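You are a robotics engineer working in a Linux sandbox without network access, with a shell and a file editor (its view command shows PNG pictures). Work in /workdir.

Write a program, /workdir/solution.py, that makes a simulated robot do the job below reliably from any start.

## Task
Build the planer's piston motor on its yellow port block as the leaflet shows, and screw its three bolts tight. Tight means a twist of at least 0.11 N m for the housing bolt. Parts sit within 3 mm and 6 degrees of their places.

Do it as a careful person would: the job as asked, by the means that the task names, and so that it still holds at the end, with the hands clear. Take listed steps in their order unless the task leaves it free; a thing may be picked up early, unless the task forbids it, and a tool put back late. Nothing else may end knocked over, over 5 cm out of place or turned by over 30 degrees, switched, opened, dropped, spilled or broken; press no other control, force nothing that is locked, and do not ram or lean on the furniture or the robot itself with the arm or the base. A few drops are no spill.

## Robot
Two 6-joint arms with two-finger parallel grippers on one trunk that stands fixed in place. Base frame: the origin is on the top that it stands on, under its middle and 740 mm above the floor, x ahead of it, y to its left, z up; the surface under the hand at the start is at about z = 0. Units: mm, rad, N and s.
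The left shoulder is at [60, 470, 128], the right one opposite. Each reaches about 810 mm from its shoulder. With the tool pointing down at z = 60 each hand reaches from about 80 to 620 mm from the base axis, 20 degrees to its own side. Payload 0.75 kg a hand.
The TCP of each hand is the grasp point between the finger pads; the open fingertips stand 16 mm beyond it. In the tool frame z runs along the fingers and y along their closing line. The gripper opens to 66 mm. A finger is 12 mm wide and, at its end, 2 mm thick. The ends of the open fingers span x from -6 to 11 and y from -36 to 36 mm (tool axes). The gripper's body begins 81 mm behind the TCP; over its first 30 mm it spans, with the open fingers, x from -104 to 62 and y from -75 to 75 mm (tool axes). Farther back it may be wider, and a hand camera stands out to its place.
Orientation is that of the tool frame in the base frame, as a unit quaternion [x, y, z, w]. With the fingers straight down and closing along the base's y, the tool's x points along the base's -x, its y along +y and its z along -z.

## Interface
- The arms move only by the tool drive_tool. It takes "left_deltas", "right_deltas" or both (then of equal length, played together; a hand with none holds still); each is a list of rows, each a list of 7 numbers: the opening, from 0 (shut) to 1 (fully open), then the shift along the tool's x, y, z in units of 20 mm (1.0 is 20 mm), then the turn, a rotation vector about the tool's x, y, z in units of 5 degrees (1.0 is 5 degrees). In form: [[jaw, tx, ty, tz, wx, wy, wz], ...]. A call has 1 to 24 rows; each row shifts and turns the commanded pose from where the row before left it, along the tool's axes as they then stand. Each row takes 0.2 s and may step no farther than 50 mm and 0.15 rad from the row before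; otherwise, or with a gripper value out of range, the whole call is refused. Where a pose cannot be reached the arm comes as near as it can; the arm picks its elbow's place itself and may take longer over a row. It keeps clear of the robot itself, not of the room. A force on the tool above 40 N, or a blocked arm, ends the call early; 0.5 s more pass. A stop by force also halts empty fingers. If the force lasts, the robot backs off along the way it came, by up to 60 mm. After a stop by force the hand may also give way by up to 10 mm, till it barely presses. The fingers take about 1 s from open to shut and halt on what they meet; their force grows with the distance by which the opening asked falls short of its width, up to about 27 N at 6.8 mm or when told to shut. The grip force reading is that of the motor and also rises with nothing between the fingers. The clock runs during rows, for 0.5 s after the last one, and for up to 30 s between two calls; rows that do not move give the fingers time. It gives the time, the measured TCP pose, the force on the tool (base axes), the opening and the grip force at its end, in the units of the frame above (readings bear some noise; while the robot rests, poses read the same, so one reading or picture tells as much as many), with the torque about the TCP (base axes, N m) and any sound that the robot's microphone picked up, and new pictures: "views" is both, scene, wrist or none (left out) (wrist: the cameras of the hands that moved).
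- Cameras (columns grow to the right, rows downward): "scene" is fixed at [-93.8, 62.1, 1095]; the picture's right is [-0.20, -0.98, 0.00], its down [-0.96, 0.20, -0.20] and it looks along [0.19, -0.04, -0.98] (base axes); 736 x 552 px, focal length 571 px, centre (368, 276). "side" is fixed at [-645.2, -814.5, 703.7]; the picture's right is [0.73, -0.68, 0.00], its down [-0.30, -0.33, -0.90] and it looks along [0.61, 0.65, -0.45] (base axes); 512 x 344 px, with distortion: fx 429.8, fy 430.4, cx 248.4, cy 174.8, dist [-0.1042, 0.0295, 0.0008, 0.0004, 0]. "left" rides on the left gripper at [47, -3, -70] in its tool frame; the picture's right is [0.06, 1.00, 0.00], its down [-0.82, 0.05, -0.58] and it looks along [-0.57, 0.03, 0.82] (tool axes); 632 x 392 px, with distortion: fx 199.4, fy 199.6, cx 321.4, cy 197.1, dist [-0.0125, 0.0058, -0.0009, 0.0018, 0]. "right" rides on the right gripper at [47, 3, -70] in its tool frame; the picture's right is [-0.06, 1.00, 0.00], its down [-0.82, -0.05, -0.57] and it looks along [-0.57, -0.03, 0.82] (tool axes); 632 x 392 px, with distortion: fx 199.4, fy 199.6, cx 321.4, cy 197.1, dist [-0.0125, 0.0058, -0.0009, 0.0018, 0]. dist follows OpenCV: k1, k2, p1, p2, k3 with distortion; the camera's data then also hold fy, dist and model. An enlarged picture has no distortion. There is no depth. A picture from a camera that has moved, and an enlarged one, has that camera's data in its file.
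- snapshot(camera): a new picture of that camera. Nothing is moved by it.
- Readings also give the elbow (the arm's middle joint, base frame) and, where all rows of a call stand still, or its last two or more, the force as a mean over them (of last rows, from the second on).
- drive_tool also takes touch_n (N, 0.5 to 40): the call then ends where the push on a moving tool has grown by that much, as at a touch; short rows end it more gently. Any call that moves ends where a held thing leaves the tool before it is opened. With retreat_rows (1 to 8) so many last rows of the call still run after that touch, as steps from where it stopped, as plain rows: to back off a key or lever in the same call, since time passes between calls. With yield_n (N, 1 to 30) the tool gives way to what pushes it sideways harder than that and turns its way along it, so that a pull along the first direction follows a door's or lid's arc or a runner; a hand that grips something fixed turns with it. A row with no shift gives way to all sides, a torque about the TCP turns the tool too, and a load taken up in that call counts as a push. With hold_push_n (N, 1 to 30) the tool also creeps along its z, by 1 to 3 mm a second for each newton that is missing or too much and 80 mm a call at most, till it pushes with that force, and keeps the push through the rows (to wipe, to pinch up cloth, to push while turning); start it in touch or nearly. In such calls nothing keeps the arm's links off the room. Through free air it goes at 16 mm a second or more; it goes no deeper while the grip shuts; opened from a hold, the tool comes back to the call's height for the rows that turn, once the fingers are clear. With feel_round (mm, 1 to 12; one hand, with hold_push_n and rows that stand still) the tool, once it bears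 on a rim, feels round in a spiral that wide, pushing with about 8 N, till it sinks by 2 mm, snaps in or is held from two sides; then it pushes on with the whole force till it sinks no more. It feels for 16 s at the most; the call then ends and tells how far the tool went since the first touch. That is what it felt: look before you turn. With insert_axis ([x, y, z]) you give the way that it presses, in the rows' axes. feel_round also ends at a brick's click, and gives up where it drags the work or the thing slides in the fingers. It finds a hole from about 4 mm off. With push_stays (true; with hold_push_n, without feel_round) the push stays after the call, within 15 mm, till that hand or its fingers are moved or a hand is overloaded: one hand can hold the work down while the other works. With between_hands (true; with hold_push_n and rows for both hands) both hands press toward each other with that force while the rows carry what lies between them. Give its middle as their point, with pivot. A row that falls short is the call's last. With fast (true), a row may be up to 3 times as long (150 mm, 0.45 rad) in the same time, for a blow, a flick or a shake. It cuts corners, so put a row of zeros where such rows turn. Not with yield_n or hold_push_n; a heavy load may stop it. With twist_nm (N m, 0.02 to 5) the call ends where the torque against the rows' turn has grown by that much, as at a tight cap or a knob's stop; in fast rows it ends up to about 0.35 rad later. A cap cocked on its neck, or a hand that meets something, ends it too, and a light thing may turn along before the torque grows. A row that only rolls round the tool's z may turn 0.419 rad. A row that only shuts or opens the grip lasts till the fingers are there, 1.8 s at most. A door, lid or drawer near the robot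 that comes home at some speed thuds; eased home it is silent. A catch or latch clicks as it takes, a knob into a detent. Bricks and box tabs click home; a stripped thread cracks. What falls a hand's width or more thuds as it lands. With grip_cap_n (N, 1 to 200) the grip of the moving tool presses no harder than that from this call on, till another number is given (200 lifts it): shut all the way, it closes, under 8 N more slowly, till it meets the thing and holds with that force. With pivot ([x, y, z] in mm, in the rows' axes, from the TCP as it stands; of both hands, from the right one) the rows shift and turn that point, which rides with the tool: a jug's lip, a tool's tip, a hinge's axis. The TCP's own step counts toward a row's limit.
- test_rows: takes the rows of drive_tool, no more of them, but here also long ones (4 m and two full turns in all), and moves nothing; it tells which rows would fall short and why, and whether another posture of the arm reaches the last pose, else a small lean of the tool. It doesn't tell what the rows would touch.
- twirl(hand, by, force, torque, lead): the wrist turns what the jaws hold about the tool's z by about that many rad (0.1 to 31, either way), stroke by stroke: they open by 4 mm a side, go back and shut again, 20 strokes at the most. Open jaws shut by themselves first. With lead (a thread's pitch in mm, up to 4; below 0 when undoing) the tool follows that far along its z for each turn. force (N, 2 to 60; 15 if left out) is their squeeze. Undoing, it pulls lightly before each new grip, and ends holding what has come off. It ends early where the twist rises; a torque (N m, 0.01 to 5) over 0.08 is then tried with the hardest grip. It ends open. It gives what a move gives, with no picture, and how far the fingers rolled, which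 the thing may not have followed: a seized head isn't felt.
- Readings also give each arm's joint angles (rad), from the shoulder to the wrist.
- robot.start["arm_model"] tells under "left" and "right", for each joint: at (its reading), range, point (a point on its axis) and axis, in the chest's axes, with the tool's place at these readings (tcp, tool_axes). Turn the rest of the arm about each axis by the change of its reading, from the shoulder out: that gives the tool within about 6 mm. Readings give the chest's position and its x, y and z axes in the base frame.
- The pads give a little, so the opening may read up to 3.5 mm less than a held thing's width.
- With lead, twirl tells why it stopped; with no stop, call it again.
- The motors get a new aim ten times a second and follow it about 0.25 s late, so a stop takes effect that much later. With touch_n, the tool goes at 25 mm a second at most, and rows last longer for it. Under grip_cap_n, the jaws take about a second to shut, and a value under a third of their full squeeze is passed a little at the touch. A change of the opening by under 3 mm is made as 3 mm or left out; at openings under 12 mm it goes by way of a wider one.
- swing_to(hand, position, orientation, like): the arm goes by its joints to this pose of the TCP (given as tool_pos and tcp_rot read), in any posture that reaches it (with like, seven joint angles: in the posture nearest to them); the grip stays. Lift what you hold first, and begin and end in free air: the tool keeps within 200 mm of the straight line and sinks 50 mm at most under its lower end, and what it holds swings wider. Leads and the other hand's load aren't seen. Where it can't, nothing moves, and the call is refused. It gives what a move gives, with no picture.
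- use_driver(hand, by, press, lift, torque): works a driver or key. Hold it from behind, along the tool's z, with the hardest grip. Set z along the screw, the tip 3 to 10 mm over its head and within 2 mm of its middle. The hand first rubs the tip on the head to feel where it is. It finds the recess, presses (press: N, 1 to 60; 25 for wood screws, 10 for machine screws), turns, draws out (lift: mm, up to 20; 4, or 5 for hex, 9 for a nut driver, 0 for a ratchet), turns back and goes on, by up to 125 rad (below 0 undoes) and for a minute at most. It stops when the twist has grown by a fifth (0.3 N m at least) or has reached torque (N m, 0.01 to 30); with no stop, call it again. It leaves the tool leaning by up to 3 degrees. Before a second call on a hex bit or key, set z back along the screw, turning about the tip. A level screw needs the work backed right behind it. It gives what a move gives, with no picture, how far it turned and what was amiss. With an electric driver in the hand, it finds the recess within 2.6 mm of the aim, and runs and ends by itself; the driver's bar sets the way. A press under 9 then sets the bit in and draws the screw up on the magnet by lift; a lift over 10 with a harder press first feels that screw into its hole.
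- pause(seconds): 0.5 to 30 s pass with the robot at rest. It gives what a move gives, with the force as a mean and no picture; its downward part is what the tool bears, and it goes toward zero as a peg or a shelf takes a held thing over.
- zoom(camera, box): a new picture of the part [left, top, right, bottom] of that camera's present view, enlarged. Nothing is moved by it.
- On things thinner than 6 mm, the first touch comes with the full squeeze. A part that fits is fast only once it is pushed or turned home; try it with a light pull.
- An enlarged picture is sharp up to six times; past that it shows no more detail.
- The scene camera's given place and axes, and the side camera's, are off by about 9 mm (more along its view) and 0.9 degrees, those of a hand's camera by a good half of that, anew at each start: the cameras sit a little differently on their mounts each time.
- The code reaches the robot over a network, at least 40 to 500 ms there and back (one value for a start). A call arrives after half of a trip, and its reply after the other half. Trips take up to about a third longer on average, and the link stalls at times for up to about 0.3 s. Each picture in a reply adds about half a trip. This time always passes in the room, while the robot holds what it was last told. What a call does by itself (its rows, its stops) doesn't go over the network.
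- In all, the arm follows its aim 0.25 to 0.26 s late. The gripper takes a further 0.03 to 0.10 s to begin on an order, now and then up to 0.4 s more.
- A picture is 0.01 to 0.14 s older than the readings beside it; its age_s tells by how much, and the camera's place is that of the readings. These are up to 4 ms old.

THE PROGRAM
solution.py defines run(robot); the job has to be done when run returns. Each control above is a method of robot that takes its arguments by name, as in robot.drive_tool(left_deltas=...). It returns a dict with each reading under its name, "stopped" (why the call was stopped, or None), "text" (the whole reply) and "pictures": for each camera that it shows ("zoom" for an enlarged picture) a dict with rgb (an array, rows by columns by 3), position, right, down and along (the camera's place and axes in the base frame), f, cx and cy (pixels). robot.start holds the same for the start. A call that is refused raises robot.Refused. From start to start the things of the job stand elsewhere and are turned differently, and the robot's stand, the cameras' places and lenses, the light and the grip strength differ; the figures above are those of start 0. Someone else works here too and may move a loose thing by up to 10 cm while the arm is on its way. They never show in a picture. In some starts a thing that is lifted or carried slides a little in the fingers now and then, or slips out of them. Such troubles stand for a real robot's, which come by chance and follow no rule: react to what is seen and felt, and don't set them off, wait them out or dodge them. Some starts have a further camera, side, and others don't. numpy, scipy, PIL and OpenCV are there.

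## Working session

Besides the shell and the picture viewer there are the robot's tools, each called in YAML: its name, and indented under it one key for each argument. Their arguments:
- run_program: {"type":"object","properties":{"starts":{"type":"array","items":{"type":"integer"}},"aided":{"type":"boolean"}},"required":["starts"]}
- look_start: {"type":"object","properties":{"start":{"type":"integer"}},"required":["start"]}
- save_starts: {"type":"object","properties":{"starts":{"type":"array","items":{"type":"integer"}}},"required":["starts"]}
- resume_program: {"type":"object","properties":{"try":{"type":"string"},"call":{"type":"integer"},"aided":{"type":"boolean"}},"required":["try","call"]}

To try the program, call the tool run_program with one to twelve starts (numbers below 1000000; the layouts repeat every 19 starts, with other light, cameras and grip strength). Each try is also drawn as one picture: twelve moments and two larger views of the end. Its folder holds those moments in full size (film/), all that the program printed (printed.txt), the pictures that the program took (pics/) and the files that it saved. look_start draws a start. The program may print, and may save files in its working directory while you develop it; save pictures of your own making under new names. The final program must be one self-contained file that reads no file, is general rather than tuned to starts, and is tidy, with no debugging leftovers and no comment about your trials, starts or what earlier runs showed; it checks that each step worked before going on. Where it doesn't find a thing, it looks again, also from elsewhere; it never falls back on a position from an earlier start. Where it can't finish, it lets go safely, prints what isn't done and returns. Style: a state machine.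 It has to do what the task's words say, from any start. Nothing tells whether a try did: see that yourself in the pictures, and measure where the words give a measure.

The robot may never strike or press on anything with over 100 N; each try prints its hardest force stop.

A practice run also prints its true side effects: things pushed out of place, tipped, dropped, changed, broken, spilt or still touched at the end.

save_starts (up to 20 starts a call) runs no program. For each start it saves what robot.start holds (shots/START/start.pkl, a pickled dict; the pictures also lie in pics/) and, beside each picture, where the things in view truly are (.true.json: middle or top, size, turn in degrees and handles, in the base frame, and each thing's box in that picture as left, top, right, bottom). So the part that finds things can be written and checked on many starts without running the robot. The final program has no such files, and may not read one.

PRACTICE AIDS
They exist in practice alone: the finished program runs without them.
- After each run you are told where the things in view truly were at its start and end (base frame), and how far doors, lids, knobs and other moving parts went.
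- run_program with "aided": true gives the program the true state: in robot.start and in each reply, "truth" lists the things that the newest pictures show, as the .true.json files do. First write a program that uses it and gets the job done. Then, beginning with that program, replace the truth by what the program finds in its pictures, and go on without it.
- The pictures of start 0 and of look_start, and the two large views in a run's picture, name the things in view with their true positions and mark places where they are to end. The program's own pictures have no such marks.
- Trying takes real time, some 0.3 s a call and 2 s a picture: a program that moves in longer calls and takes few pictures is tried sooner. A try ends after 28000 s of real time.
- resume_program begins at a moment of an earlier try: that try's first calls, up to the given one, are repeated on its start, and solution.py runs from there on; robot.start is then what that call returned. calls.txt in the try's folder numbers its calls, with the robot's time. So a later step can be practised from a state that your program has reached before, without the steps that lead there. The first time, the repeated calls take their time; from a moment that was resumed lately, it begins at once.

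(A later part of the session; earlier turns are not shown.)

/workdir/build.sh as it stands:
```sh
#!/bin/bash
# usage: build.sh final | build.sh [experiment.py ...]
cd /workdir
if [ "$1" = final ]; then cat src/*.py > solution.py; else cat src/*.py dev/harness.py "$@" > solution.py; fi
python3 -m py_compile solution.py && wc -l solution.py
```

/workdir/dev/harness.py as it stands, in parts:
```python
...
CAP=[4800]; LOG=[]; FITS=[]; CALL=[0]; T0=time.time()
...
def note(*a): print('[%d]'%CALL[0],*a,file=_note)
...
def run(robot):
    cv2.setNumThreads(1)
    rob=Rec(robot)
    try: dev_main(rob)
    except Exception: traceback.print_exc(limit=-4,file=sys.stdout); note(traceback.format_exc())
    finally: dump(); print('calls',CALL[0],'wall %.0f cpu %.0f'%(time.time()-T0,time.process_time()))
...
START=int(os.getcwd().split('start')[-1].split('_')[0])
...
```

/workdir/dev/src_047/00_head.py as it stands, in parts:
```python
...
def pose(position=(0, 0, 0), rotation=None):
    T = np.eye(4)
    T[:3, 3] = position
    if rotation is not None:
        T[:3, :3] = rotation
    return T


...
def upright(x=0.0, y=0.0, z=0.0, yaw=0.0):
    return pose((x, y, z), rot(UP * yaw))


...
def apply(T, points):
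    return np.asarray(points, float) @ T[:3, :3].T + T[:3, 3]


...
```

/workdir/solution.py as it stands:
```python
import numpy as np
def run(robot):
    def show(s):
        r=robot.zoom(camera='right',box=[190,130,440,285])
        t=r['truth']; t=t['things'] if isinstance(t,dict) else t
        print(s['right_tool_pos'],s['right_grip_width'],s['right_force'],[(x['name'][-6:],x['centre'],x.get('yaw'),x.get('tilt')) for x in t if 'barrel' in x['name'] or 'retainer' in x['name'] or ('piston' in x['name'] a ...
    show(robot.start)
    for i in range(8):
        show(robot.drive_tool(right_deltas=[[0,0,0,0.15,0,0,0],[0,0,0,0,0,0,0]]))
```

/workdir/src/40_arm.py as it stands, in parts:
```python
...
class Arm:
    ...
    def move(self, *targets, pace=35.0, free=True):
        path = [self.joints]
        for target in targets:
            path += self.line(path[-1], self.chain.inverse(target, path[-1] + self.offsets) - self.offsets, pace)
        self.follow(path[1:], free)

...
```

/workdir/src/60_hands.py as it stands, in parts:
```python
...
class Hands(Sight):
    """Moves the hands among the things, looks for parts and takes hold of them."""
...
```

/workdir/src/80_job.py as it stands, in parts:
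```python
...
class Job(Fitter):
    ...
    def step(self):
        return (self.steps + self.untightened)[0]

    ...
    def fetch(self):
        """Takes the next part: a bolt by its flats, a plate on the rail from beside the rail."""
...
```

```bash
cd /workdir; cat src/40_arm.py src/30_estimate.py src/25_fingers.py
```

```text
# ------------------------------------------------------------------------------------------ arms

JOINTS = [0, 1, 3, 4, 5, 6]
STIFFNESS = np.array([100, 240, 220, 30, 40, 10]) * 1000.0


class Chain:
    """The kinematics of an arm's six joints in the base frame. `rolling` is their turn for a roll of the tool."""

    def __init__(self, start, side):
        model = start["arm_model"][side]
        chest = pose(start["chest position"], np.array(start["chest axes"]).T)
        axes = np.array(model["axis"])[JOINTS] @ chest[:3, :3].T
        self.axes = axes / np.linalg.norm(axes, axis=1, keepdims=True)
        self.points = apply(chest, np.array(model["point"])[JOINTS])
        self.zero = np.array(model["at"])[JOINTS]
        self.low, self.high = np.array(model["range"])[JOINTS].T
        self.tool = chest @ pose(model["tcp"], Rotation.from_matrix(np.array(model["tool_axes"]).T).as_matrix())
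        self.rolling = np.eye(6)[5] * np.sign(self.axes[5] @ self.tool[:3, 2])

    def forward(self, joints):
        """The tool's pose and its twist for a unit turn of each joint."""
        T, axes, points = np.eye(4), [], []
        for axis, point, angle in zip(self.axes, self.points, joints - self.zero):
            axes.append(T[:3, :3] @ axis)
            points.append(apply(T, point))
            R = rot(axis * angle)
            T = T @ pose(point - R @ point, R)
        T = T @ self.tool
        return T, np.c_[np.cross(axes, T[:3, 3] - points), axes].T

    def inverse(self, target, joints):
        for _ in range(60):
            T, J = self.forward(joints)
            step = np.linalg.solve(J, twist_between(T, target))
            if np.abs(step).max() < 1e-6 and joints[2] > 0.15:
                return np.r_[joints[:5], wrap(joints[5])]
            joints = joints + step * min(1.0, 0.2 / np.abs(step).max())
        raise Trouble("a pose is out of reach")


class Friction:
    """A joint rests anywhere within `play` of its aim plus `sag`. Both grow with the arm's reach.

    Each joint has four terms: sag, play and their growth. They are learnt while the arm moves.
    """

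    TERMS = np.array([[0, 20, 5, 0, 1, 0], [2.5, 17.5, 7.5, 2.5, 3, 3],
                      [0, 5.5, 0, 0, 0, 0], [0, 3.1, 0, 0, 0, 0]]).T / 1000
    SPREADS = np.array([[2, 7, 4, 2, 3, 2], [1, 4, 2, 1, 1, 1],
                        [0.5, 2, 1, 0.5, 0.5, 0.5], [0, 1, 0.5, 0, 0, 0]]).T / 1000
    DRIFT = np.array([0.4, 1, 0.8, 0.5, 0.7, 0.4]) / 1000
    NOISE = np.array([1.5, 3, 4, 2.5, 3.5, 2.5]) / 1000

    def __init__(self):
        self.terms, self.P = self.TERMS.copy(), np.array([np.diag(row ** 2) for row in self.SPREADS])

    def band(self, reach):
        """The joints' sag and play."""
        sag, play = (self.terms[:, :2] + self.terms[:, 2:] * (reach - 400) / 100).T
        return sag, np.maximum(play, 0.001)

    def learn(self, reach, heading, miss):
        for joint in np.flatnonzero(heading):
            self.P[joint, 0, 0] += self.DRIFT[joint] ** 2 + (0.15 * miss[joint]) ** 2
            self.P[joint, 1, 1] += (0.05 * miss[joint]) ** 2
            slope = np.kron([1, (reach - 400) / 100], [1, -heading[joint]])
            shared = self.P[joint] @ slope
            gain = shared / (slope @ shared + self.NOISE[joint] ** 2)
            self.terms[joint] += gain * np.clip(miss[joint], -4 * self.NOISE[joint], 4 * self.NOISE[joint])
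            self.P[joint] -= np.outer(gain, shared)
        self.terms = np.clip(self.terms, self.TERMS - 5 * self.SPREADS, self.TERMS + 5 * self.SPREADS)


class Arm:
    """An arm with its gripper and camera.

    `joints` are the joint readings, `offsets` what the true angles differ from them, and `aim`
    what the motors were last told. The arm is `adrift` while that aim is not known exactly.
    """

    def __init__(self, robot, side, estimate):
        self.robot, self.name, self.estimate = robot, side, estimate
        self.chain = Chain(robot.start, side)
        self.offsets = np.zeros(6)
        self.friction = Friction()
        self.joints = self.aim = np.array(robot.start[side + "_joint angles"])[JOINTS]
        self.adrift, self.jaw = True, 1.0
        self.load, self.grip, self.held_width = None, None, 0.0
        self.lens = View(robot.start["pictures"][side])
        self.mount = inv(self.chain.tool) @ self.lens.given
        estimate.reset(self, np.eye(6) * 0.035 ** 2)
        self.take_reading(robot.start)

    def nudge(self, step):
        self.offsets = self.offsets + step

    def tool(self, joints=None):
        """Where the tool truly is, at the present readings or at the given ones."""
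        return self.chain.forward((self.joints if joints is None else joints) + self.offsets)[0]

    def riding(self, T):
        """The pose of a frame that is fixed to the tool, and how it changes with the joints."""
        tool, J = self.chain.forward(self.joints + self.offsets)
        return tool @ T, carried(tool[:3, :3] @ T[:3, 3]) @ J

    def as_camera(self):
        return self.riding(self.mount)

    def take_reading(self, reply):
        """Merges the coarse joint readings with the finer reading of the tool's position."""
        coarse = np.array(reply[self.name + "_joint angles"])[JOINTS]
        T, J = self.chain.forward(coarse)
        gap = reply[self.name + "_tool_pos"] - T[:3, 3]
        joints = coarse + J[:3].T @ np.linalg.solve(J[:3] @ J[:3].T + np.eye(3) * 120.0 ** 2, gap)
        change = (np.square(joints - self.joints) * [1, 1, 1, 1, 1, 0.1]).sum()
        self.estimate.loosen(self, np.eye(6) * (0.0003 ** 2 + 0.008 ** 2 * change / (1 + 1.5 * change)))
        self.joints, self.width = joints, reply[self.name + "_grip_width"]
        self.twist = reply[self.name + "_ft_torque"][2]

    def rows(self, aims, longest=1.0):
        """The rows that lead through a list of joint aims. Each is at most `longest` times the usual limit."""
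        rows, here = [], self.chain.forward(self.aim)[0]
        for aim in aims:
            twist = twist_between(here, self.chain.forward(aim)[0])
            count = int(max(np.linalg.norm(twist[:3]) / 48, np.linalg.norm(twist[3:]) / 0.14) / longest) + 1
            for _ in range(count):
                step = twist.reshape(2, 3) @ here[:3, :3] / count
                rows.append([self.jaw, *(step[0] / 20).tolist(), *(step[1] / (5 * DEG)).tolist()])
                here = moved(here, twist / count)
        return rows

    def drive(self, aims):
        """Plays a list of joint aims. Raises Trouble where the robot stops the move."""
        stop = self.play(self.rows(aims), aims[-1])
        if stop:
            raise Trouble(stop)

    def play(self, rows, aim, **options):
        """Sends rows that end at `aim`. Tells why the robot stopped them, if it did."""
        for first in range(0, len(rows), 24):
            reply = self.robot.drive_tool(**{self.name + "_deltas": rows[first:first + 24]}, **options)
            self.take_reading(reply)
            if reply["stopped"]:
                self.aim, self.adrift = self.joints, True
                return reply["stopped"]
        self.aim, sag = aim, self.band(self.joints)[0]
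        if np.linalg.norm(self.tool(aim + sag)[:3, 3] - self.tool()[:3, 3]) > 28:
            self.aim, self.adrift = self.joints - sag, True
            return "the arm fell short"
        return None

    def roll(self, angle, pace, **options):
        """Turns the tool about its z, `pace` rad a row. Tells why the robot stopped it, if it did."""
        count = int(abs(angle) / pace) + 1
        rows = [[self.jaw, 0, 0, 0, 0, 0, angle / count / (5 * DEG)]] * count
        return self.play(rows, self.aim + angle * self.chain.rolling, **options)

    def bob(self, height):
        """Goes quickly up and down again, twice."""
        up = self.chain.forward(self.aim)[0][2, :3] * height / 20
        rows = [[self.jaw, *(share * up).tolist(), 0, 0, 0] for share in (0.5, 0.5, -1, 1, -1, 0, 0)]
        stop = self.play(rows, self.aim, fast=True)
        self.adrift = True
        if stop:
            raise Trouble(stop)

    def reach(self, joints):
        return np.linalg.norm(self.chain.forward(joints)[0][:2, 3] - self.chain.points[0, :2])

    def band(self, joints):
        """The joints' sag and play in a posture, with the load's weight."""
        sag, play = self.friction.band(self.reach(joints))
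        give = -self.chain.forward(joints)[1][2] * (WEIGHTS.get(self.load.shape, 0) if self.load else 0) / STIFFNESS
        return sag + give, play + 0.3 * np.abs(give)

    def follow(self, path, free=True):
        """Leads the joints along a path of readings, then eases the aims so that nothing creeps on."""
        heading = np.sign(path[-1] - self.joints) * (np.abs(path[-1] - self.joints) > 2e-4)
        moving, aims, here = heading != 0, [], self.joints
        for joints in path:
            sag, play = self.band(joints)
            heading = np.where(moving & (np.abs(joints - here) > 2e-4), np.sign(joints - here), heading)
            if not aims:
                aims.append(np.where(moving, here - sag + 0.8 * heading * play, self.aim))
            aims.append(np.where(moving, joints - sag + heading * play, self.aim))
            here = joints
        self.drive(aims + [aims[-1]] * 2 + [aims[-1] - heading * play])
        if free and not self.adrift:
            self.friction.learn(self.reach(here), heading, self.joints - here)
            self.adrift = np.linalg.norm(self.tool()[:3, 3] - self.tool(here)[:3, 3]) > 12

    def joints_for(self, target):
        return self.chain.inverse(target, self.joints + self.offsets) - self.offsets

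    def strain(self, target):
        """How awkward the posture at a tool pose is. It is very great where the arm cannot take it."""
        try:
            joints = self.joints_for(target)
        except (Trouble, np.linalg.LinAlgError):
            return 1e6
        margins = np.r_[joints - self.chain.low, self.chain.high - joints, joints[2] - 0.2, joints[4] - 0.35]
        return 2 * (joints[3] ** 2 + joints[5] ** 2) + 1000 * (np.minimum(margins - 0.3, 0) ** 2).sum()

    def clears_body(self, target):
        """Whether the tool can come down to a pose, and all round it, without the arm meeting the robot's body."""
        above = self.joints_for(raised(target, max(170 - target[2, 3], 5)))
        around = [self.joints_for(pose((x, y, -3)) @ target) for x, y in ring(4, 4)]
        aims = [*np.linspace(self.aim, above, 7)[1:], *around]
        return "robot's body" not in self.robot.test_rows(**{self.name + "_deltas": self.rows(aims, 20)})["text"]

    def line(self, start, goal, pace):
        """A path of readings that takes the tool straight from `start` to `goal`, `pace` mm a row."""
        ends = [self.chain.forward(joints)[0][:3, 3] for joints in (start, goal)]
        count = int(max(np.linalg.norm(ends[1] - ends[0]) / pace, np.abs(goal - start).max() / 0.11)) + 1
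        path = []
        for share in np.arange(1, count + 1) / count:
            joints = start + share * (goal - start)
            T = pose(ends[0] + share * (ends[1] - ends[0]), self.chain.forward(joints)[0][:3, :3])
            path.append(self.chain.inverse(T, joints))
        return path

    def move(self, *targets, pace=35.0, free=True):
        path = [self.joints]
        for target in targets:
            path += self.line(path[-1], self.chain.inverse(target, path[-1] + self.offsets) - self.offsets, pace)
        self.follow(path[1:], free)

    def lower(self, target, pace, stage):
        """Goes down in stages. Short ones keep the hand from pressing hard on what it may meet."""
        drop = abs(self.tool()[2, 3] - target[2, 3])
        for height in np.linspace(drop, 0, int(drop / stage) + 2)[1:]:
            self.move(raised(target, height), pace=pace)
            if self.tool()[2, 3] > target[2, 3] + height + 9:
                raise Trouble("the hand is held up")

    def trim(self, target, point, slack):
        """Takes out a small error with as few joints as will do, since the large ones stick most.

        `slack` is what may remain: the shifts of `point` (in the tool frame), then the tool's turns.
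        """
        tool, J = self.chain.forward(self.joints + self.offsets)
        scale = carried(tool[:3, :3] @ point) / np.array(slack)[:, None]
        error, J = scale @ twist_between(tool, target), scale @ J
        if np.abs(error).max() < 1:
            return True
        for joints in ([3, 4, 5], [0, 3, 4, 5], [2, 3, 4, 5], [1, 3, 4, 5], [0, 2, 3, 4, 5], list(range(6))):
            step = np.zeros(6)
            step[joints] = np.linalg.lstsq(J[:, joints], error, rcond=None)[0]
            if np.abs(error - J @ step).max() < 0.7:
                break
        self.follow([self.joints + step * (np.abs(J * step).max(axis=0) > 0.3)])
        return False

    def steer(self, target, point, slack):
        if not any(self.trim(target, point, slack) for _ in range(7)):
            if np.linalg.norm(apply(target, point) - apply(self.tool(), point)) > 6:
                raise Trouble("the hand does not get there")

    def push(self, force):
        """Presses with a force (base axes) on what the tool touches."""
        J = self.chain.forward(self.joints + self.offsets)[1]
        give = J[:3].T @ force / STIFFNESS
        sag, play = self.band(self.joints)
        self.drive([self.joints - sag + give + np.clip(give / 0.004, -1, 1) * play] * 3)

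    def relax(self):
        self.drive([self.joints - self.band(self.joints)[0]])

    def settle(self):
        """Swings a little way up. Steps add up their errors; a swing leaves the robot's own aim known again."""
        joints = self.joints_for(raised(self.tool(), 8))
        aim = joints - self.band(joints)[0]
        T = self.chain.forward(aim)[0]
        try:
            reply = self.robot.swing_to(
                hand=self.name, position=T[:3, 3].tolist(), like=np.insert(aim, 2, 0).tolist(),
                orientation=Rotation.from_matrix(T[:3, :3]).as_quat().tolist())
        except self.robot.Refused:
            return
        self.take_reading(reply)
        self.aim, self.adrift = (self.joints, True) if reply["stopped"] else (aim, False)

    def holds(self):
        """Whether the fingers still have their load between them."""
        return self.load is not None and abs(self.width - self.held_width) < 3

    def set_jaw(self, width):
        self.jaw = float(np.clip(width / OPENING, 0, 1))
        self.drive([self.aim])

    @contextlib.contextmanager
    def light_grip(self, force):
        """Eases the grip to a force for a while."""
        still = [[self.jaw, 0, 0, 0, 0, 0, 0]] * 3
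        try:
            self.play(still, self.aim, grip_cap_n=force)
            yield
        finally:
            self.play(still, self.aim, grip_cap_n=200)

    def bearing(self, point):
        """The direction from the shoulder to a point: the heading at which the wrist is not rolled."""
        dx, dy = np.asarray(point)[:2] - self.chain.points[0, :2]
        return np.arctan2(dy, dx)


# ------------------------------------------------------------------------------------- estimate

class Thing:
    """A part or a fixture. It rests at `place`, maybe in a `rack`, or is carried by the arm `holder`."""

    def __init__(self, shape, rack=None):
        self.shape, self.rack, self.place, self.holder = shape, rack, None, None

    @property
    def pose(self):
        return self.holder.tool() @ self.holder.grip if self.holder else self.place

    def nudge(self, twist):
        self.place = moved(self.place, twist)

    def source(self):
        """The member whose unknowns set the thing's pose, and how the pose changes with them."""
        if self.holder:
            return self.holder, self.holder.riding(self.holder.grip)[1]
        return self, np.eye(6)

    @property
    def middle(self):
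        return apply(self.pose, self.shape.middle)

    def corners(self, margin=0.0):
        return self.shape.box(self.pose, margin)

    def clearances(self, points):
        """For each of its solids, how far the points lie beside it, and the height of its top."""
        T, shape = self.pose, self.shape
        if is_fallen(T):
            axis = apply(T, np.linspace(0 * UP, shape.height * UP, 20))
            gaps = np.linalg.norm(points[:, None, :2] - axis[:, :2], axis=2).min(axis=1)
            return [(gaps - shape.radius, axis[:, 2].max() + shape.radius)]
        return [(solid.gaps(apply(inv(T), points)), T[2, 3] + solid.top) for solid in shape.solids]


class SceneCamera:
    name = "scene"

    def __init__(self, robot, estimate):
        self.lens = View(robot.start["pictures"]["scene"])
        self.pose = self.lens.given
        estimate.reset(self, spread(self.pose, [7, 7, 14, 0.012, 0.012, 0.012]))

    def nudge(self, twist):
        self.pose = moved(self.pose, twist)

    def as_camera(self):
        """The camera's pose, and how that changes with its six unknowns."""
        return self.pose, np.eye(6)


class Estimate:
    """A Kalman filter over six unknowns of each member: a pose, or an arm's joint offsets."""

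    def __init__(self):
        self.members, self.P = [], np.zeros((0, 0))

    def span(self, member):
        if member not in self.members:
            self.members.append(member)
            self.P = np.pad(self.P, (0, 6))
        first = 6 * self.members.index(member)
        return slice(first, first + 6)

    def loosen(self, member, covariance):
        span = self.span(member)
        self.P[span, span] += covariance

    def reset(self, member, covariance):
        span = self.span(member)
        self.P[span], self.P[:, span] = 0, 0
        self.P[span, span] = covariance

    def sighting(self, eye, thing):
        """The pose in which a camera should see a thing, its covariance and its derivative."""
        camera, camera_jacobian = eye.as_camera()
        axes = np.kron(np.eye(2), camera[:3, :3].T)
        H = np.zeros((6, len(self.P)))
        member, jacobian = thing.source()
        H[:, self.span(member)] = axes @ jacobian
        H[:, self.span(eye)] = -axes @ carried(thing.pose[:3, 3] - camera[:3, 3]) @ camera_jacobian
        T = inv(camera) @ thing.pose
        distance = np.linalg.norm(T[:3, 3])
        noise = np.diag(np.r_[[0.0007 * distance] * 3, [0.15 / thing.shape.radius] * 3] ** 2)
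        noise[:3, :3] += 0.003 ** 2 * np.outer(T[:3, 3], T[:3, 3])
        return T, H @ self.P @ H.T + noise, H

    def update(self, eye, thing, fit):
        T, doubt, H = self.sighting(eye, thing)
        stiffness = np.linalg.inv(doubt)
        gain = self.P @ H.T @ stiffness
        self.P = self.P - gain @ (doubt - np.linalg.inv(stiffness + fit.information)) @ gain.T
        self.P = (self.P + self.P.T) / 2
        for member, step in zip(self.members, (gain @ twist_between(T, fit.T)).reshape(-1, 6)):
            member.nudge(step)
            self.loosen(member, np.diag((0.03 * step) ** 2))


class Fingers:
    """The edges of a gripper's two fingers at one opening, in the tool frame."""

    period, radius = 0.0, 40.0
    NEAR, FAR, OUTER = np.array([[0.194, 0.105, -1], [-0.353, 0.098, -1], [0.198, 0.453, -1]])

    def __init__(self, width):
        near, far = np.array([7.8, width / 2 - 0.05, TIP]), np.array([-2.25, width / 2 - 0.05, TIP])
        outer = near + [0, 1.55, 0]
        lines = [(near, far, 24), (near, outer, 3), (near, near + 45 * self.NEAR, 30),
                 (far, far + 45 * self.FAR, 45), (outer, outer + 45 * self.OUTER, 45)]
        points = np.vstack([np.linspace(a, b, 2 * count + 1)[1::2] for a, b, count in lines])
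        tangents = np.vstack([np.tile((b - a) / np.linalg.norm(b - a), (count, 1)) for a, b, count in lines])
        knuckle, root = outer + 58 * self.OUTER, far + 78 * self.FAR
        cover = np.array([far, near, outer, knuckle, knuckle + [0, 90, 0], root + [0, 90, 0], root])
        mirror = np.array([1, -1, 1])
        self.points, self.tangents = np.r_[points, points * mirror], np.r_[tangents, tangents * mirror]
        self.covers = [cover, cover * mirror]

    def contours(self, eye):
        return self.points, self.tangents

    def hides(self, points, eye, slack):
        return np.zeros(len(points), bool)

    def mask(self, view, mount):
        """Marks the fingers in a view from the camera at `mount`."""
        for cover in self.covers:
            corners = np.round(view.project(apply(inv(mount), cover))).astype(np.int32)
            cv2.fillPoly(view.mask, [corners], 1)
            cv2.polylines(view.mask, [corners], True, 1, int(3 + view.f / 60))
```

```bash
cd /workdir; cat dev/harness.py dev/rot1.py dev/ed.py; cat dev/rot2.py dev/rot3.py; cat dev/p2.py dev/drop.py
```

```text
# ======================= DEV HARNESS
import pickle, time, os, sys, io, traceback
np.set_printoptions(linewidth=200, suppress=True, precision=2)
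CAP=[4800]; LOG=[]; FITS=[]; CALL=[0]; T0=time.time()
_note=open('notes.txt','a',buffering=1)
def note(*a): print('[%d]'%CALL[0],*a,file=_note)
TR={}
def log_truth(tr):
    for t in (tr['things'] if isinstance(tr,dict) else tr):
        k=t.get('name'); v=[t.get(a) for a in('centre','yaw','tilt')]
        key=(k,str(v))
        if key not in TR: TR[key]=1; note('     truth',k,v)
class Rec:
    def __init__(s, robot): s.r=robot; s.start=robot.start; s.Refused=robot.Refused; s.tag=''; s.last=robot.start
    def __getattr__(s,n):
        f=getattr(s.r,n)
        def g(**k):
            CALL[0]+=1
            if n=='test_rows': return f(**k)
            if time.time()-T0>CAP[0]: raise TimeoutError('dev cap')
            o=f(**k)
            for c,p in (o.get('pictures') or {}).items(): p['call']=CALL[0]
            r={a:b for a,b in o.items() if a not in('pictures',)}
            if n=='zoom': r['cam']={a:b for a,b in o['pictures']['zoom'].items() if a!='rgb'}
            else:
                s.last=o
                if n in('drive_tool','swing_to') and not o.get('stopped'): r.pop('text',None)
            if o.get('stopped'): note(n,'STOPPED',o.get('stopped'))
            if o.get('truth'): log_truth(o['truth'])
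            for a in o:
                if 'sound' in a or 'heard' in a: note('SOUND',a,o[a])
            LOG.append((CALL[0],n,s.tag,k,r))
            return o
        return g
_vi=View.__init__
def _view_init(self,p): _vi(self,p); self.call=p.get('call',0)
View.__init__=_view_init
_locate=locate
def locate(view,shape,prior,doubt,others=(),**k):
    t=time.process_time(); f=_locate(view,shape,prior,doubt,others,**k); d=twist_between(prior,f.T)
    R=prior[:3,:3]
    FITS.append(dict(call=view.call,shape=shape.name,prior=prior,doubt=doubt,others=[(s.name,T) for s,T in others],T=f.T,support=f.support,merit=f.merit,mask=cv2.imencode('.png',view.mask)[1]))
    note('   fit %-16s f%4d sup %.2f mer %.2f d'%(shape.name,view.f,f.support,f.merit),d[:3]@R,np.degrees(d[3:]@R),'chi %.1f cpu %.2f'%(np.sqrt(d@np.linalg.solve(doubt,d)),time.process_time()-t))
    return f
class _P(pickle.Pickler):
    def persistent_id(s,o):
        if isinstance(o,Rec): return ('robot',0)
        if isinstance(o,Shape): return ('shape',o.name)
        if isinstance(o,type) and globals().get(o.__name__) is o: return ('class',o.__name__)
        if isinstance(o,np.ndarray) and o.ndim==3 and o.size>100000: return ('none',0)
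def checkpoint(obj,name):
    with open('state_%04d_%s.pkl'%(CALL[0],name),'wb') as f: _P(f).dump(obj)
    if name.startswith('check'): dump()
def restore(path,robot):
    class U(pickle.Unpickler):
        def persistent_load(s,i):
            if i[0]=='robot': return robot
            if i[0]=='none': return None
            if i[0]=='class': return globals()[i[1]]
            return [v for v in globals().values() if isinstance(v,Shape) and v.name==i[1]][0]
    CALL[0]=int(os.path.basename(path).split('_')[1])
    return U(open(path,'rb')).load()
def dump():
    pickle.dump((LOG,FITS),open('log.pkl','wb'))
def run(robot):
    cv2.setNumThreads(1)
    rob=Rec(robot)
    try: dev_main(rob)
    except Exception: traceback.print_exc(limit=-4,file=sys.stdout); note(traceback.format_exc())
    finally: dump(); print('calls',CALL[0],'wall %.0f cpu %.0f'%(time.time()-T0,time.process_time()))
_follow=Arm.follow
def follow(self,path,free=True):
    q0=self.joints; _follow(self,path,free); J=self.chain.forward(self.joints)[1]; e=self.joints-path[-1]
    note('  mv',self.name[0],'n',len(path),'dq',np.round(1000*(path[-1]-q0)).astype(int),'mm',np.round(J[:3]@e,1),'tcp',np.round(self.tool()[:3,3],1),'' if free else 'contact')
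Arm.follow=follow
START=int(os.getcwd().split('start')[-1].split('_')[0])
def _state(name):
    f=getattr(Job,name)
    def g(self):
        left=self.steps+self.untightened; st=left[0] if left else None
        note('STATE',name,st and st.part.shape.name,len(self.steps),'t=%.0f'%self.robot.last['time'])
        try: r=f(self)
        except Exception as e:
            note('TROUBLE',name,st and st.part.shape.name,len(self.steps),repr(e)[:200]); self.next='recover'; checkpoint(self,'trouble%d'%len(self.steps)); dump(); raise
        finally:
            if name=='check':
                e=twist_between(st.place(),st.part.pose); note('PLACED',st.part.shape.name,e[:3],e[3:]/DEG)
        if name=='fetch': note('GRASPED',st.part.shape.name,self.arm.width,self.arm.grip[:3,3],rotvec(self.arm.grip[:3,:3]@DOWN)/DEG)
        if name in('survey','measure'):
            for t in self.things: note('   at',t.shape.name,t.pose[:3,3],'%.1f'%(yaw_of(t.pose)/DEG))
        if name in('check','measure','tighten','fetch'): self.next=r.__name__; checkpoint(self,'%s%d'%(name,len(self.steps)))
        return r
    g.__name__=name; setattr(Job,name,g)
for _n in 'survey measure fetch shift hang fit check start_thread tighten recover find give_up release finish'.split(): _state(_n)
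_height=Fitter.height
def _h(self,step,level):
    h=_height(self,step,level); c=sys._getframe(1).f_code.co_name
    if c in('enter','insert','sink','tighten') and (CALL[0],id(level))!=getattr(self,'_l',0): note(' h',c,'z%.0f'%level.position()[2],step.part.pose[:3,3]-level.position(),'F',self.robot.last[self.arm.name+'_force']); self._l=(CALL[0],id(level))
    return h
Fitter.height=_h
_cg=Sight.check_grip
def _cg2(self,arm,view):
    g=arm.grip; _cg(self,arm,view); d=twist_between(g,arm.grip)
    if np.abs(d[:3]).max()>1.5 or np.abs(d[3:]).max()>0.03: note('SLID',arm.load.shape.name,d[:3],d[3:]/DEG)
Sight.check_grip=_cg2
_roll=Arm.roll
def _roll2(self,a,p,**k):
    r=_roll(self,a,p,**k); note(' roll %.2f'%a,'q %.2f'%self.joints[5],'twist',self.twist,'w',self.width,'STOP' if r else ''); return r
Arm.roll=_roll2
_confirm=Hands.confirm
MERITS=[]
_match=Sight.match
def _match2(self,eye,view,thing):
    f=_match(self,eye,view,thing); MERITS.append((thing,f.merit*min(1,f.count/120))); return f
Sight.match=_match2
def _confirm2(self,thing,guess,*a):
    MERITS.clear(); r=_confirm(self,thing,guess,*a); note('CONFIRM',thing.shape.name,r,np.array([m for t,m in MERITS if t is thing]),apply(guess,thing.shape.middle),'%.0f'%(tilt_of(guess)/DEG),'->',thing.middle,'%.0f'%(tilt_of(thing.pose)/DEG)); return r
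Hands.confirm=_confirm2
_comb=Hands.comb
def _comb2(self,thing,area,floors,turn):
    r=_comb(self,thing,area,floors,turn); note('COMB',np.round(area),turn,[np.round(apply(T,thing.shape.middle)).tolist() for T in r]); return r
Hands.comb=_comb2
_cs=Sight.check_swing
def _cs2(self,arm,pivot):
    _cs(self,arm,pivot); p=arm.load; note('SWUNG',p.shape.name,'tilt %.0f slant %.0f'%(tilt_of(p.pose)/DEG,slant_of(arm.grip)/DEG),p.middle,'w',arm.width,'pivot',apply(inv(arm.grip),pivot))
Sight.check_swing=_cs2
_bh=Hands.best_hold
def _bh2(self,arm,thing,headings):
    c=CALL[0]; h,cost=_bh(self,arm,thing,headings); note('HOLD',thing.shape.name,'%.0f/%.0f/%.1f'%(h.station,h.width,h.past),'cost %.0f crowd %.0f'%(cost,self.crowding(h.tool(),h.opening,thing)),'head %.0f lean %.0f'%(h.heading/DEG,h.lean/DEG),h.tool()[:3,3],'tests',CALL[0]-c); return h,cost
Hands.best_hold=_bh2
_ft=Sight.follow_turn
def _ft2(self,eye,view,retainer):
    y=yaw_of(retainer.pose); _ft(self,eye,view,retainer); d=wrap(yaw_of(retainer.pose)-y)/DEG
    if abs(d)>0.1: note('TURNED %.1f'%d,'to %.1f'%(yaw_of(retainer.pose)/DEG))
Sight.follow_turn=_ft2
def resume(rob,run,name):
    import glob
    job=restore(sorted(glob.glob('/workdir/runs/%s/state_*_%s.pkl'%(run,name)))[0],rob); return job
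def dev_main(rob):
    job=Job(rob); job.run(job.survey)

def dev_main(rob):
    job=Job(rob); fetch=Job.fetch; rec=Job.recover
    def f(self):
        return None if (self.step.part.shape is SHAFT and START!=57) or self.step.part.shape is BOLT else fetch(self)
    f.__name__='fetch'; Job.fetch=f
    def r(self):
        return None if self.step.troubles>=2 or (self.step.part.shape is HOUSING) else rec(self)
    r.__name__='recover'; Job.recover=r
    CAP[0]=1700
    job.run(job.survey)
def sub(path,a,b):
    s=open(path).read(); assert s.count(a)==1,(path,a,s.count(a)); open(path,'w').write(s.replace(a,b))
def between(path,a,b,new):
    s=open(path).read(); i=s.index(a); j=s.index(b,i); open(path,'w').write(s[:i]+new+s[j:])
HD,SHP,P,V,FI,ES,A,S,H,F,J=['/workdir/src/%s.py'%n for n in '00_head 10_shapes 15_parts 20_vision 25_fingers 30_estimate 40_arm 50_sight 60_hands 70_fitting 80_job'.split()]
from lib import *
import re
for d in sorted(glob.glob('/workdir/runs/04[0-5]_start*')):
    if not os.path.exists(d+'/notes.txt'): continue
    L=open(d+'/notes.txt').read().split('\n')
    if not any('STATE fit drive shaft' in l for l in L): continue
    fs=sorted(glob.glob(d+'/state_*_fetch6.pkl'))
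    if len(fs)!=1: continue
    try: job=state(fs[0])
    except Exception as e: print(d,e); continue
    if job.steps[0].part.shape.name!='drive shaft': continue
    log=pickle.load(open(d+'/log.pkl','rb'))[0]; by={e[0]:e for e in log}
    arm=job.arm; out=[]; on=False
    for l in L:
        if 'STATE fit drive shaft' in l: on=True
        elif 'STATE' in l: on=False
        m=re.match(r'\[(\d+)\] +h enter z7\d \[([^\]]*)\]',l)
        if on and m:
            r=by[int(m[1])][4]; q=np.array(r[arm.name+'_joint angles'])[JOINTS]
            T=arm.tool(q)@arm.grip
            out.append('%+.0f:%.0f'%(wrap(yaw_of(T)-yaw_of(job.rotor.pose),40*DEG)/DEG,float(m[2].split()[2])))
    print(d[-11:],'shaft0 %.1f stand %.1f rotor %.1f barrel %.1f'%(yaw_of(job.steps[0].origin)/DEG,yaw_of(job.stand.pose)/DEG,wrap(yaw_of(job.rotor.pose),40*DEG)/DEG,wrap(yaw_of(job.loose[1].pose),40*DEG)/DEG),' '.join(out))
from lib import *
for name in ('045_start10','045_start5','040_start3','045_start7','043_start44'):
    r=Run(name); out=[]
    for f in r.fits:
        if f['shape']!=ROTOR.name: continue
        v=r.view(f['call']); t=time.time()
        g=locate(v,ROTOR,f['prior'],f['doubt']+spread(f['prior'],[0,0,0,0,0,0.17]),[(SH[n],T) for n,T in f['others']])
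        d=twist_between(f['T'],g.T); out.append('%.2f>%.2f %+.1f (%.1f) %.1fs'%(f['support'],g.merit,(d[3:]@f['T'][:3,2])/DEG,np.linalg.norm(d[:3]),time.time()-t))
    print(name,' | '.join(out))
SALT=4; NOTIGHT=True; CAP[0]=3000
PLAN=[dict(piston=0.35,shaft=1,bolt=0.7,stop='none'),dict(piston=0.2,shaft=1,bolt=0.7,valve=1,plate=1,guide=1,retainer=1,stop='none')]
# ---- rehearsal: open the fingers in the carry, to practise the recovery
RNG=np.random.default_rng(START*7+SALT); DONE=set(); ARMED=[None]; SINCE=[None]
def wants(job,part):
    kind=PLAN[START%len(PLAN)]; n=part.shape.name.split()[-1]
    return id(part) not in DONE and RNG.random()<kind.get(n,0)
_insert=Fitter.insert
def insert(self,step):
    w=wants(self,step.part); DONE.add(id(step.part)); arm=self.arm
    if w and step.part.shape in RODS and RNG.random()<0.55:
        d=ring(RNG.uniform(5,14),1,RNG.uniform(0,6.28))[0]; arm.move(pose((*d,0))@arm.tool(),free=False)
        arm.set_jaw(arm.held_width+10); arm.set_jaw(0); note('DROPPED',step.part.shape.name,'row lift',arm.tool()[:3,3]); raise Trouble('rehearsed drop')
    if w: ARMED[0]=step.part
    _insert(self,step)
Fitter.insert=insert
_play=Arm.play
def play(self,rows,aim,**o):
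    if ARMED[0] is not None and self.load is ARMED[0] and len(rows)>6:
        ARMED[0]=None; k=int(RNG.integers(1,max(2,int(0.7*(len(rows)-4)))))
        w=min(1.0,(self.held_width+8)/OPENING)
        _play(self,rows[:k]+[[w,*r[1:]] for r in rows[k:k+2]],aim); self.jaw=0.0
        _play(self,[[0.0,0,0,0,0,0,0]],aim); self.aim=self.joints; self.settle()
        note('DROPPED',self.load.shape.name,'row',k,'of',len(rows),self.tool()[:3,3]); return 'rehearsed drop'
    return _play(self,rows,aim,**o)
Arm.play=play
_after=Job.after_trouble
def after_trouble(self,state,trouble):
    r=_after(self,state,trouble)
    return self.give_up if r==self.recover and self.step.troubles>4 else r
Job.after_trouble=after_trouble
_comb3=Hands.comb; NC=[0]
def comb(self,*a):
    NC[0]+=1
    if NC[0]>7: NC[0]=0; raise Lost('dev: search cut')
    return _comb3(self,*a)
Hands.comb=comb
_seek=Hands.seek
def seek(self,*a): NC[0]=0; return _seek(self,*a)
Hands.seek=seek
_give_up=Job.give_up
def give_up(self):
    note('FAILED',self.step.part.shape.name,len(self.steps))
    _give_up(self)
    if self.steps and self.step.part.shape in(PISTON,BOLT):
        st=self.steps.pop(0); self.forget(st.part); self.arm.load=None
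        if st in self.untightened: self.untightened.remove(st)
        if st.part.shape is PISTON and self.steps[0].part is self.shaft: self.forget(self.plates[1],*self.pistons); self.expect(self.rotor,self.plates[1].pose,0.5,0.5)
        if self.steps: return self.fetch
    return self.finish
give_up.__name__='give_up'; Job.give_up=give_up
_check=Job.check
def check(self):
    r=_check(self)
    return self.finish if self.steps and self.steps[0].part.shape.name.split()[-1]==PLAN[START%len(PLAN)].get('stop') else r
check.__name__='check'; Job.check=check
def dev_main(rob):
    job=Job(rob)
    if NOTIGHT: job.tighten=job.finish
    job.run(job.survey)
```

```bash
cd /workdir; cat > dev/rot4.py <<'EOF'
RNG=np.random.default_rng(START*11+1)
WHEN=set(RNG.choice(9,3,replace=False).tolist())|({8} if START%2 else {0})
_lg=Hands.let_go
def let_go(self,arm,T):
    p=arm.load
    if p.shape is PISTON and self.step.troubles==0:
        k=9-sum(s.part.shape is PISTON for s in self.steps)
        if k in WHEN:
            a=RNG.uniform(8,24)*DEG*RNG.choice([-1,1])
            c=self.block.pose; M=c@upright(yaw=a)@inv(c)
            tool=arm.tool(); new=pose(apply(M,apply(tool,TIPS))-apply(tool,TIPS))@tool
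            arm.move(new,pace=2,free=False); note('FORCED turn %.1f at piston %d'%(a/DEG,k))
    _lg(self,arm,T)
Hands.let_go=let_go
def dev_main(rob):
    job=Job(rob); fetch=Job.fetch; rec=Job.recover
    def f(self):
        return None if self.step.part.shape is THRUST else fetch(self)
    f.__name__='fetch'; Job.fetch=f
    def r(self):
        return None if self.step.troubles>=3 else rec(self)
    r.__name__='recover'; Job.recover=r
    CAP[0]=1500
    job.run(job.survey)
EOF
./build.sh dev/rot4.py
```

```text
2268 solution.py
```

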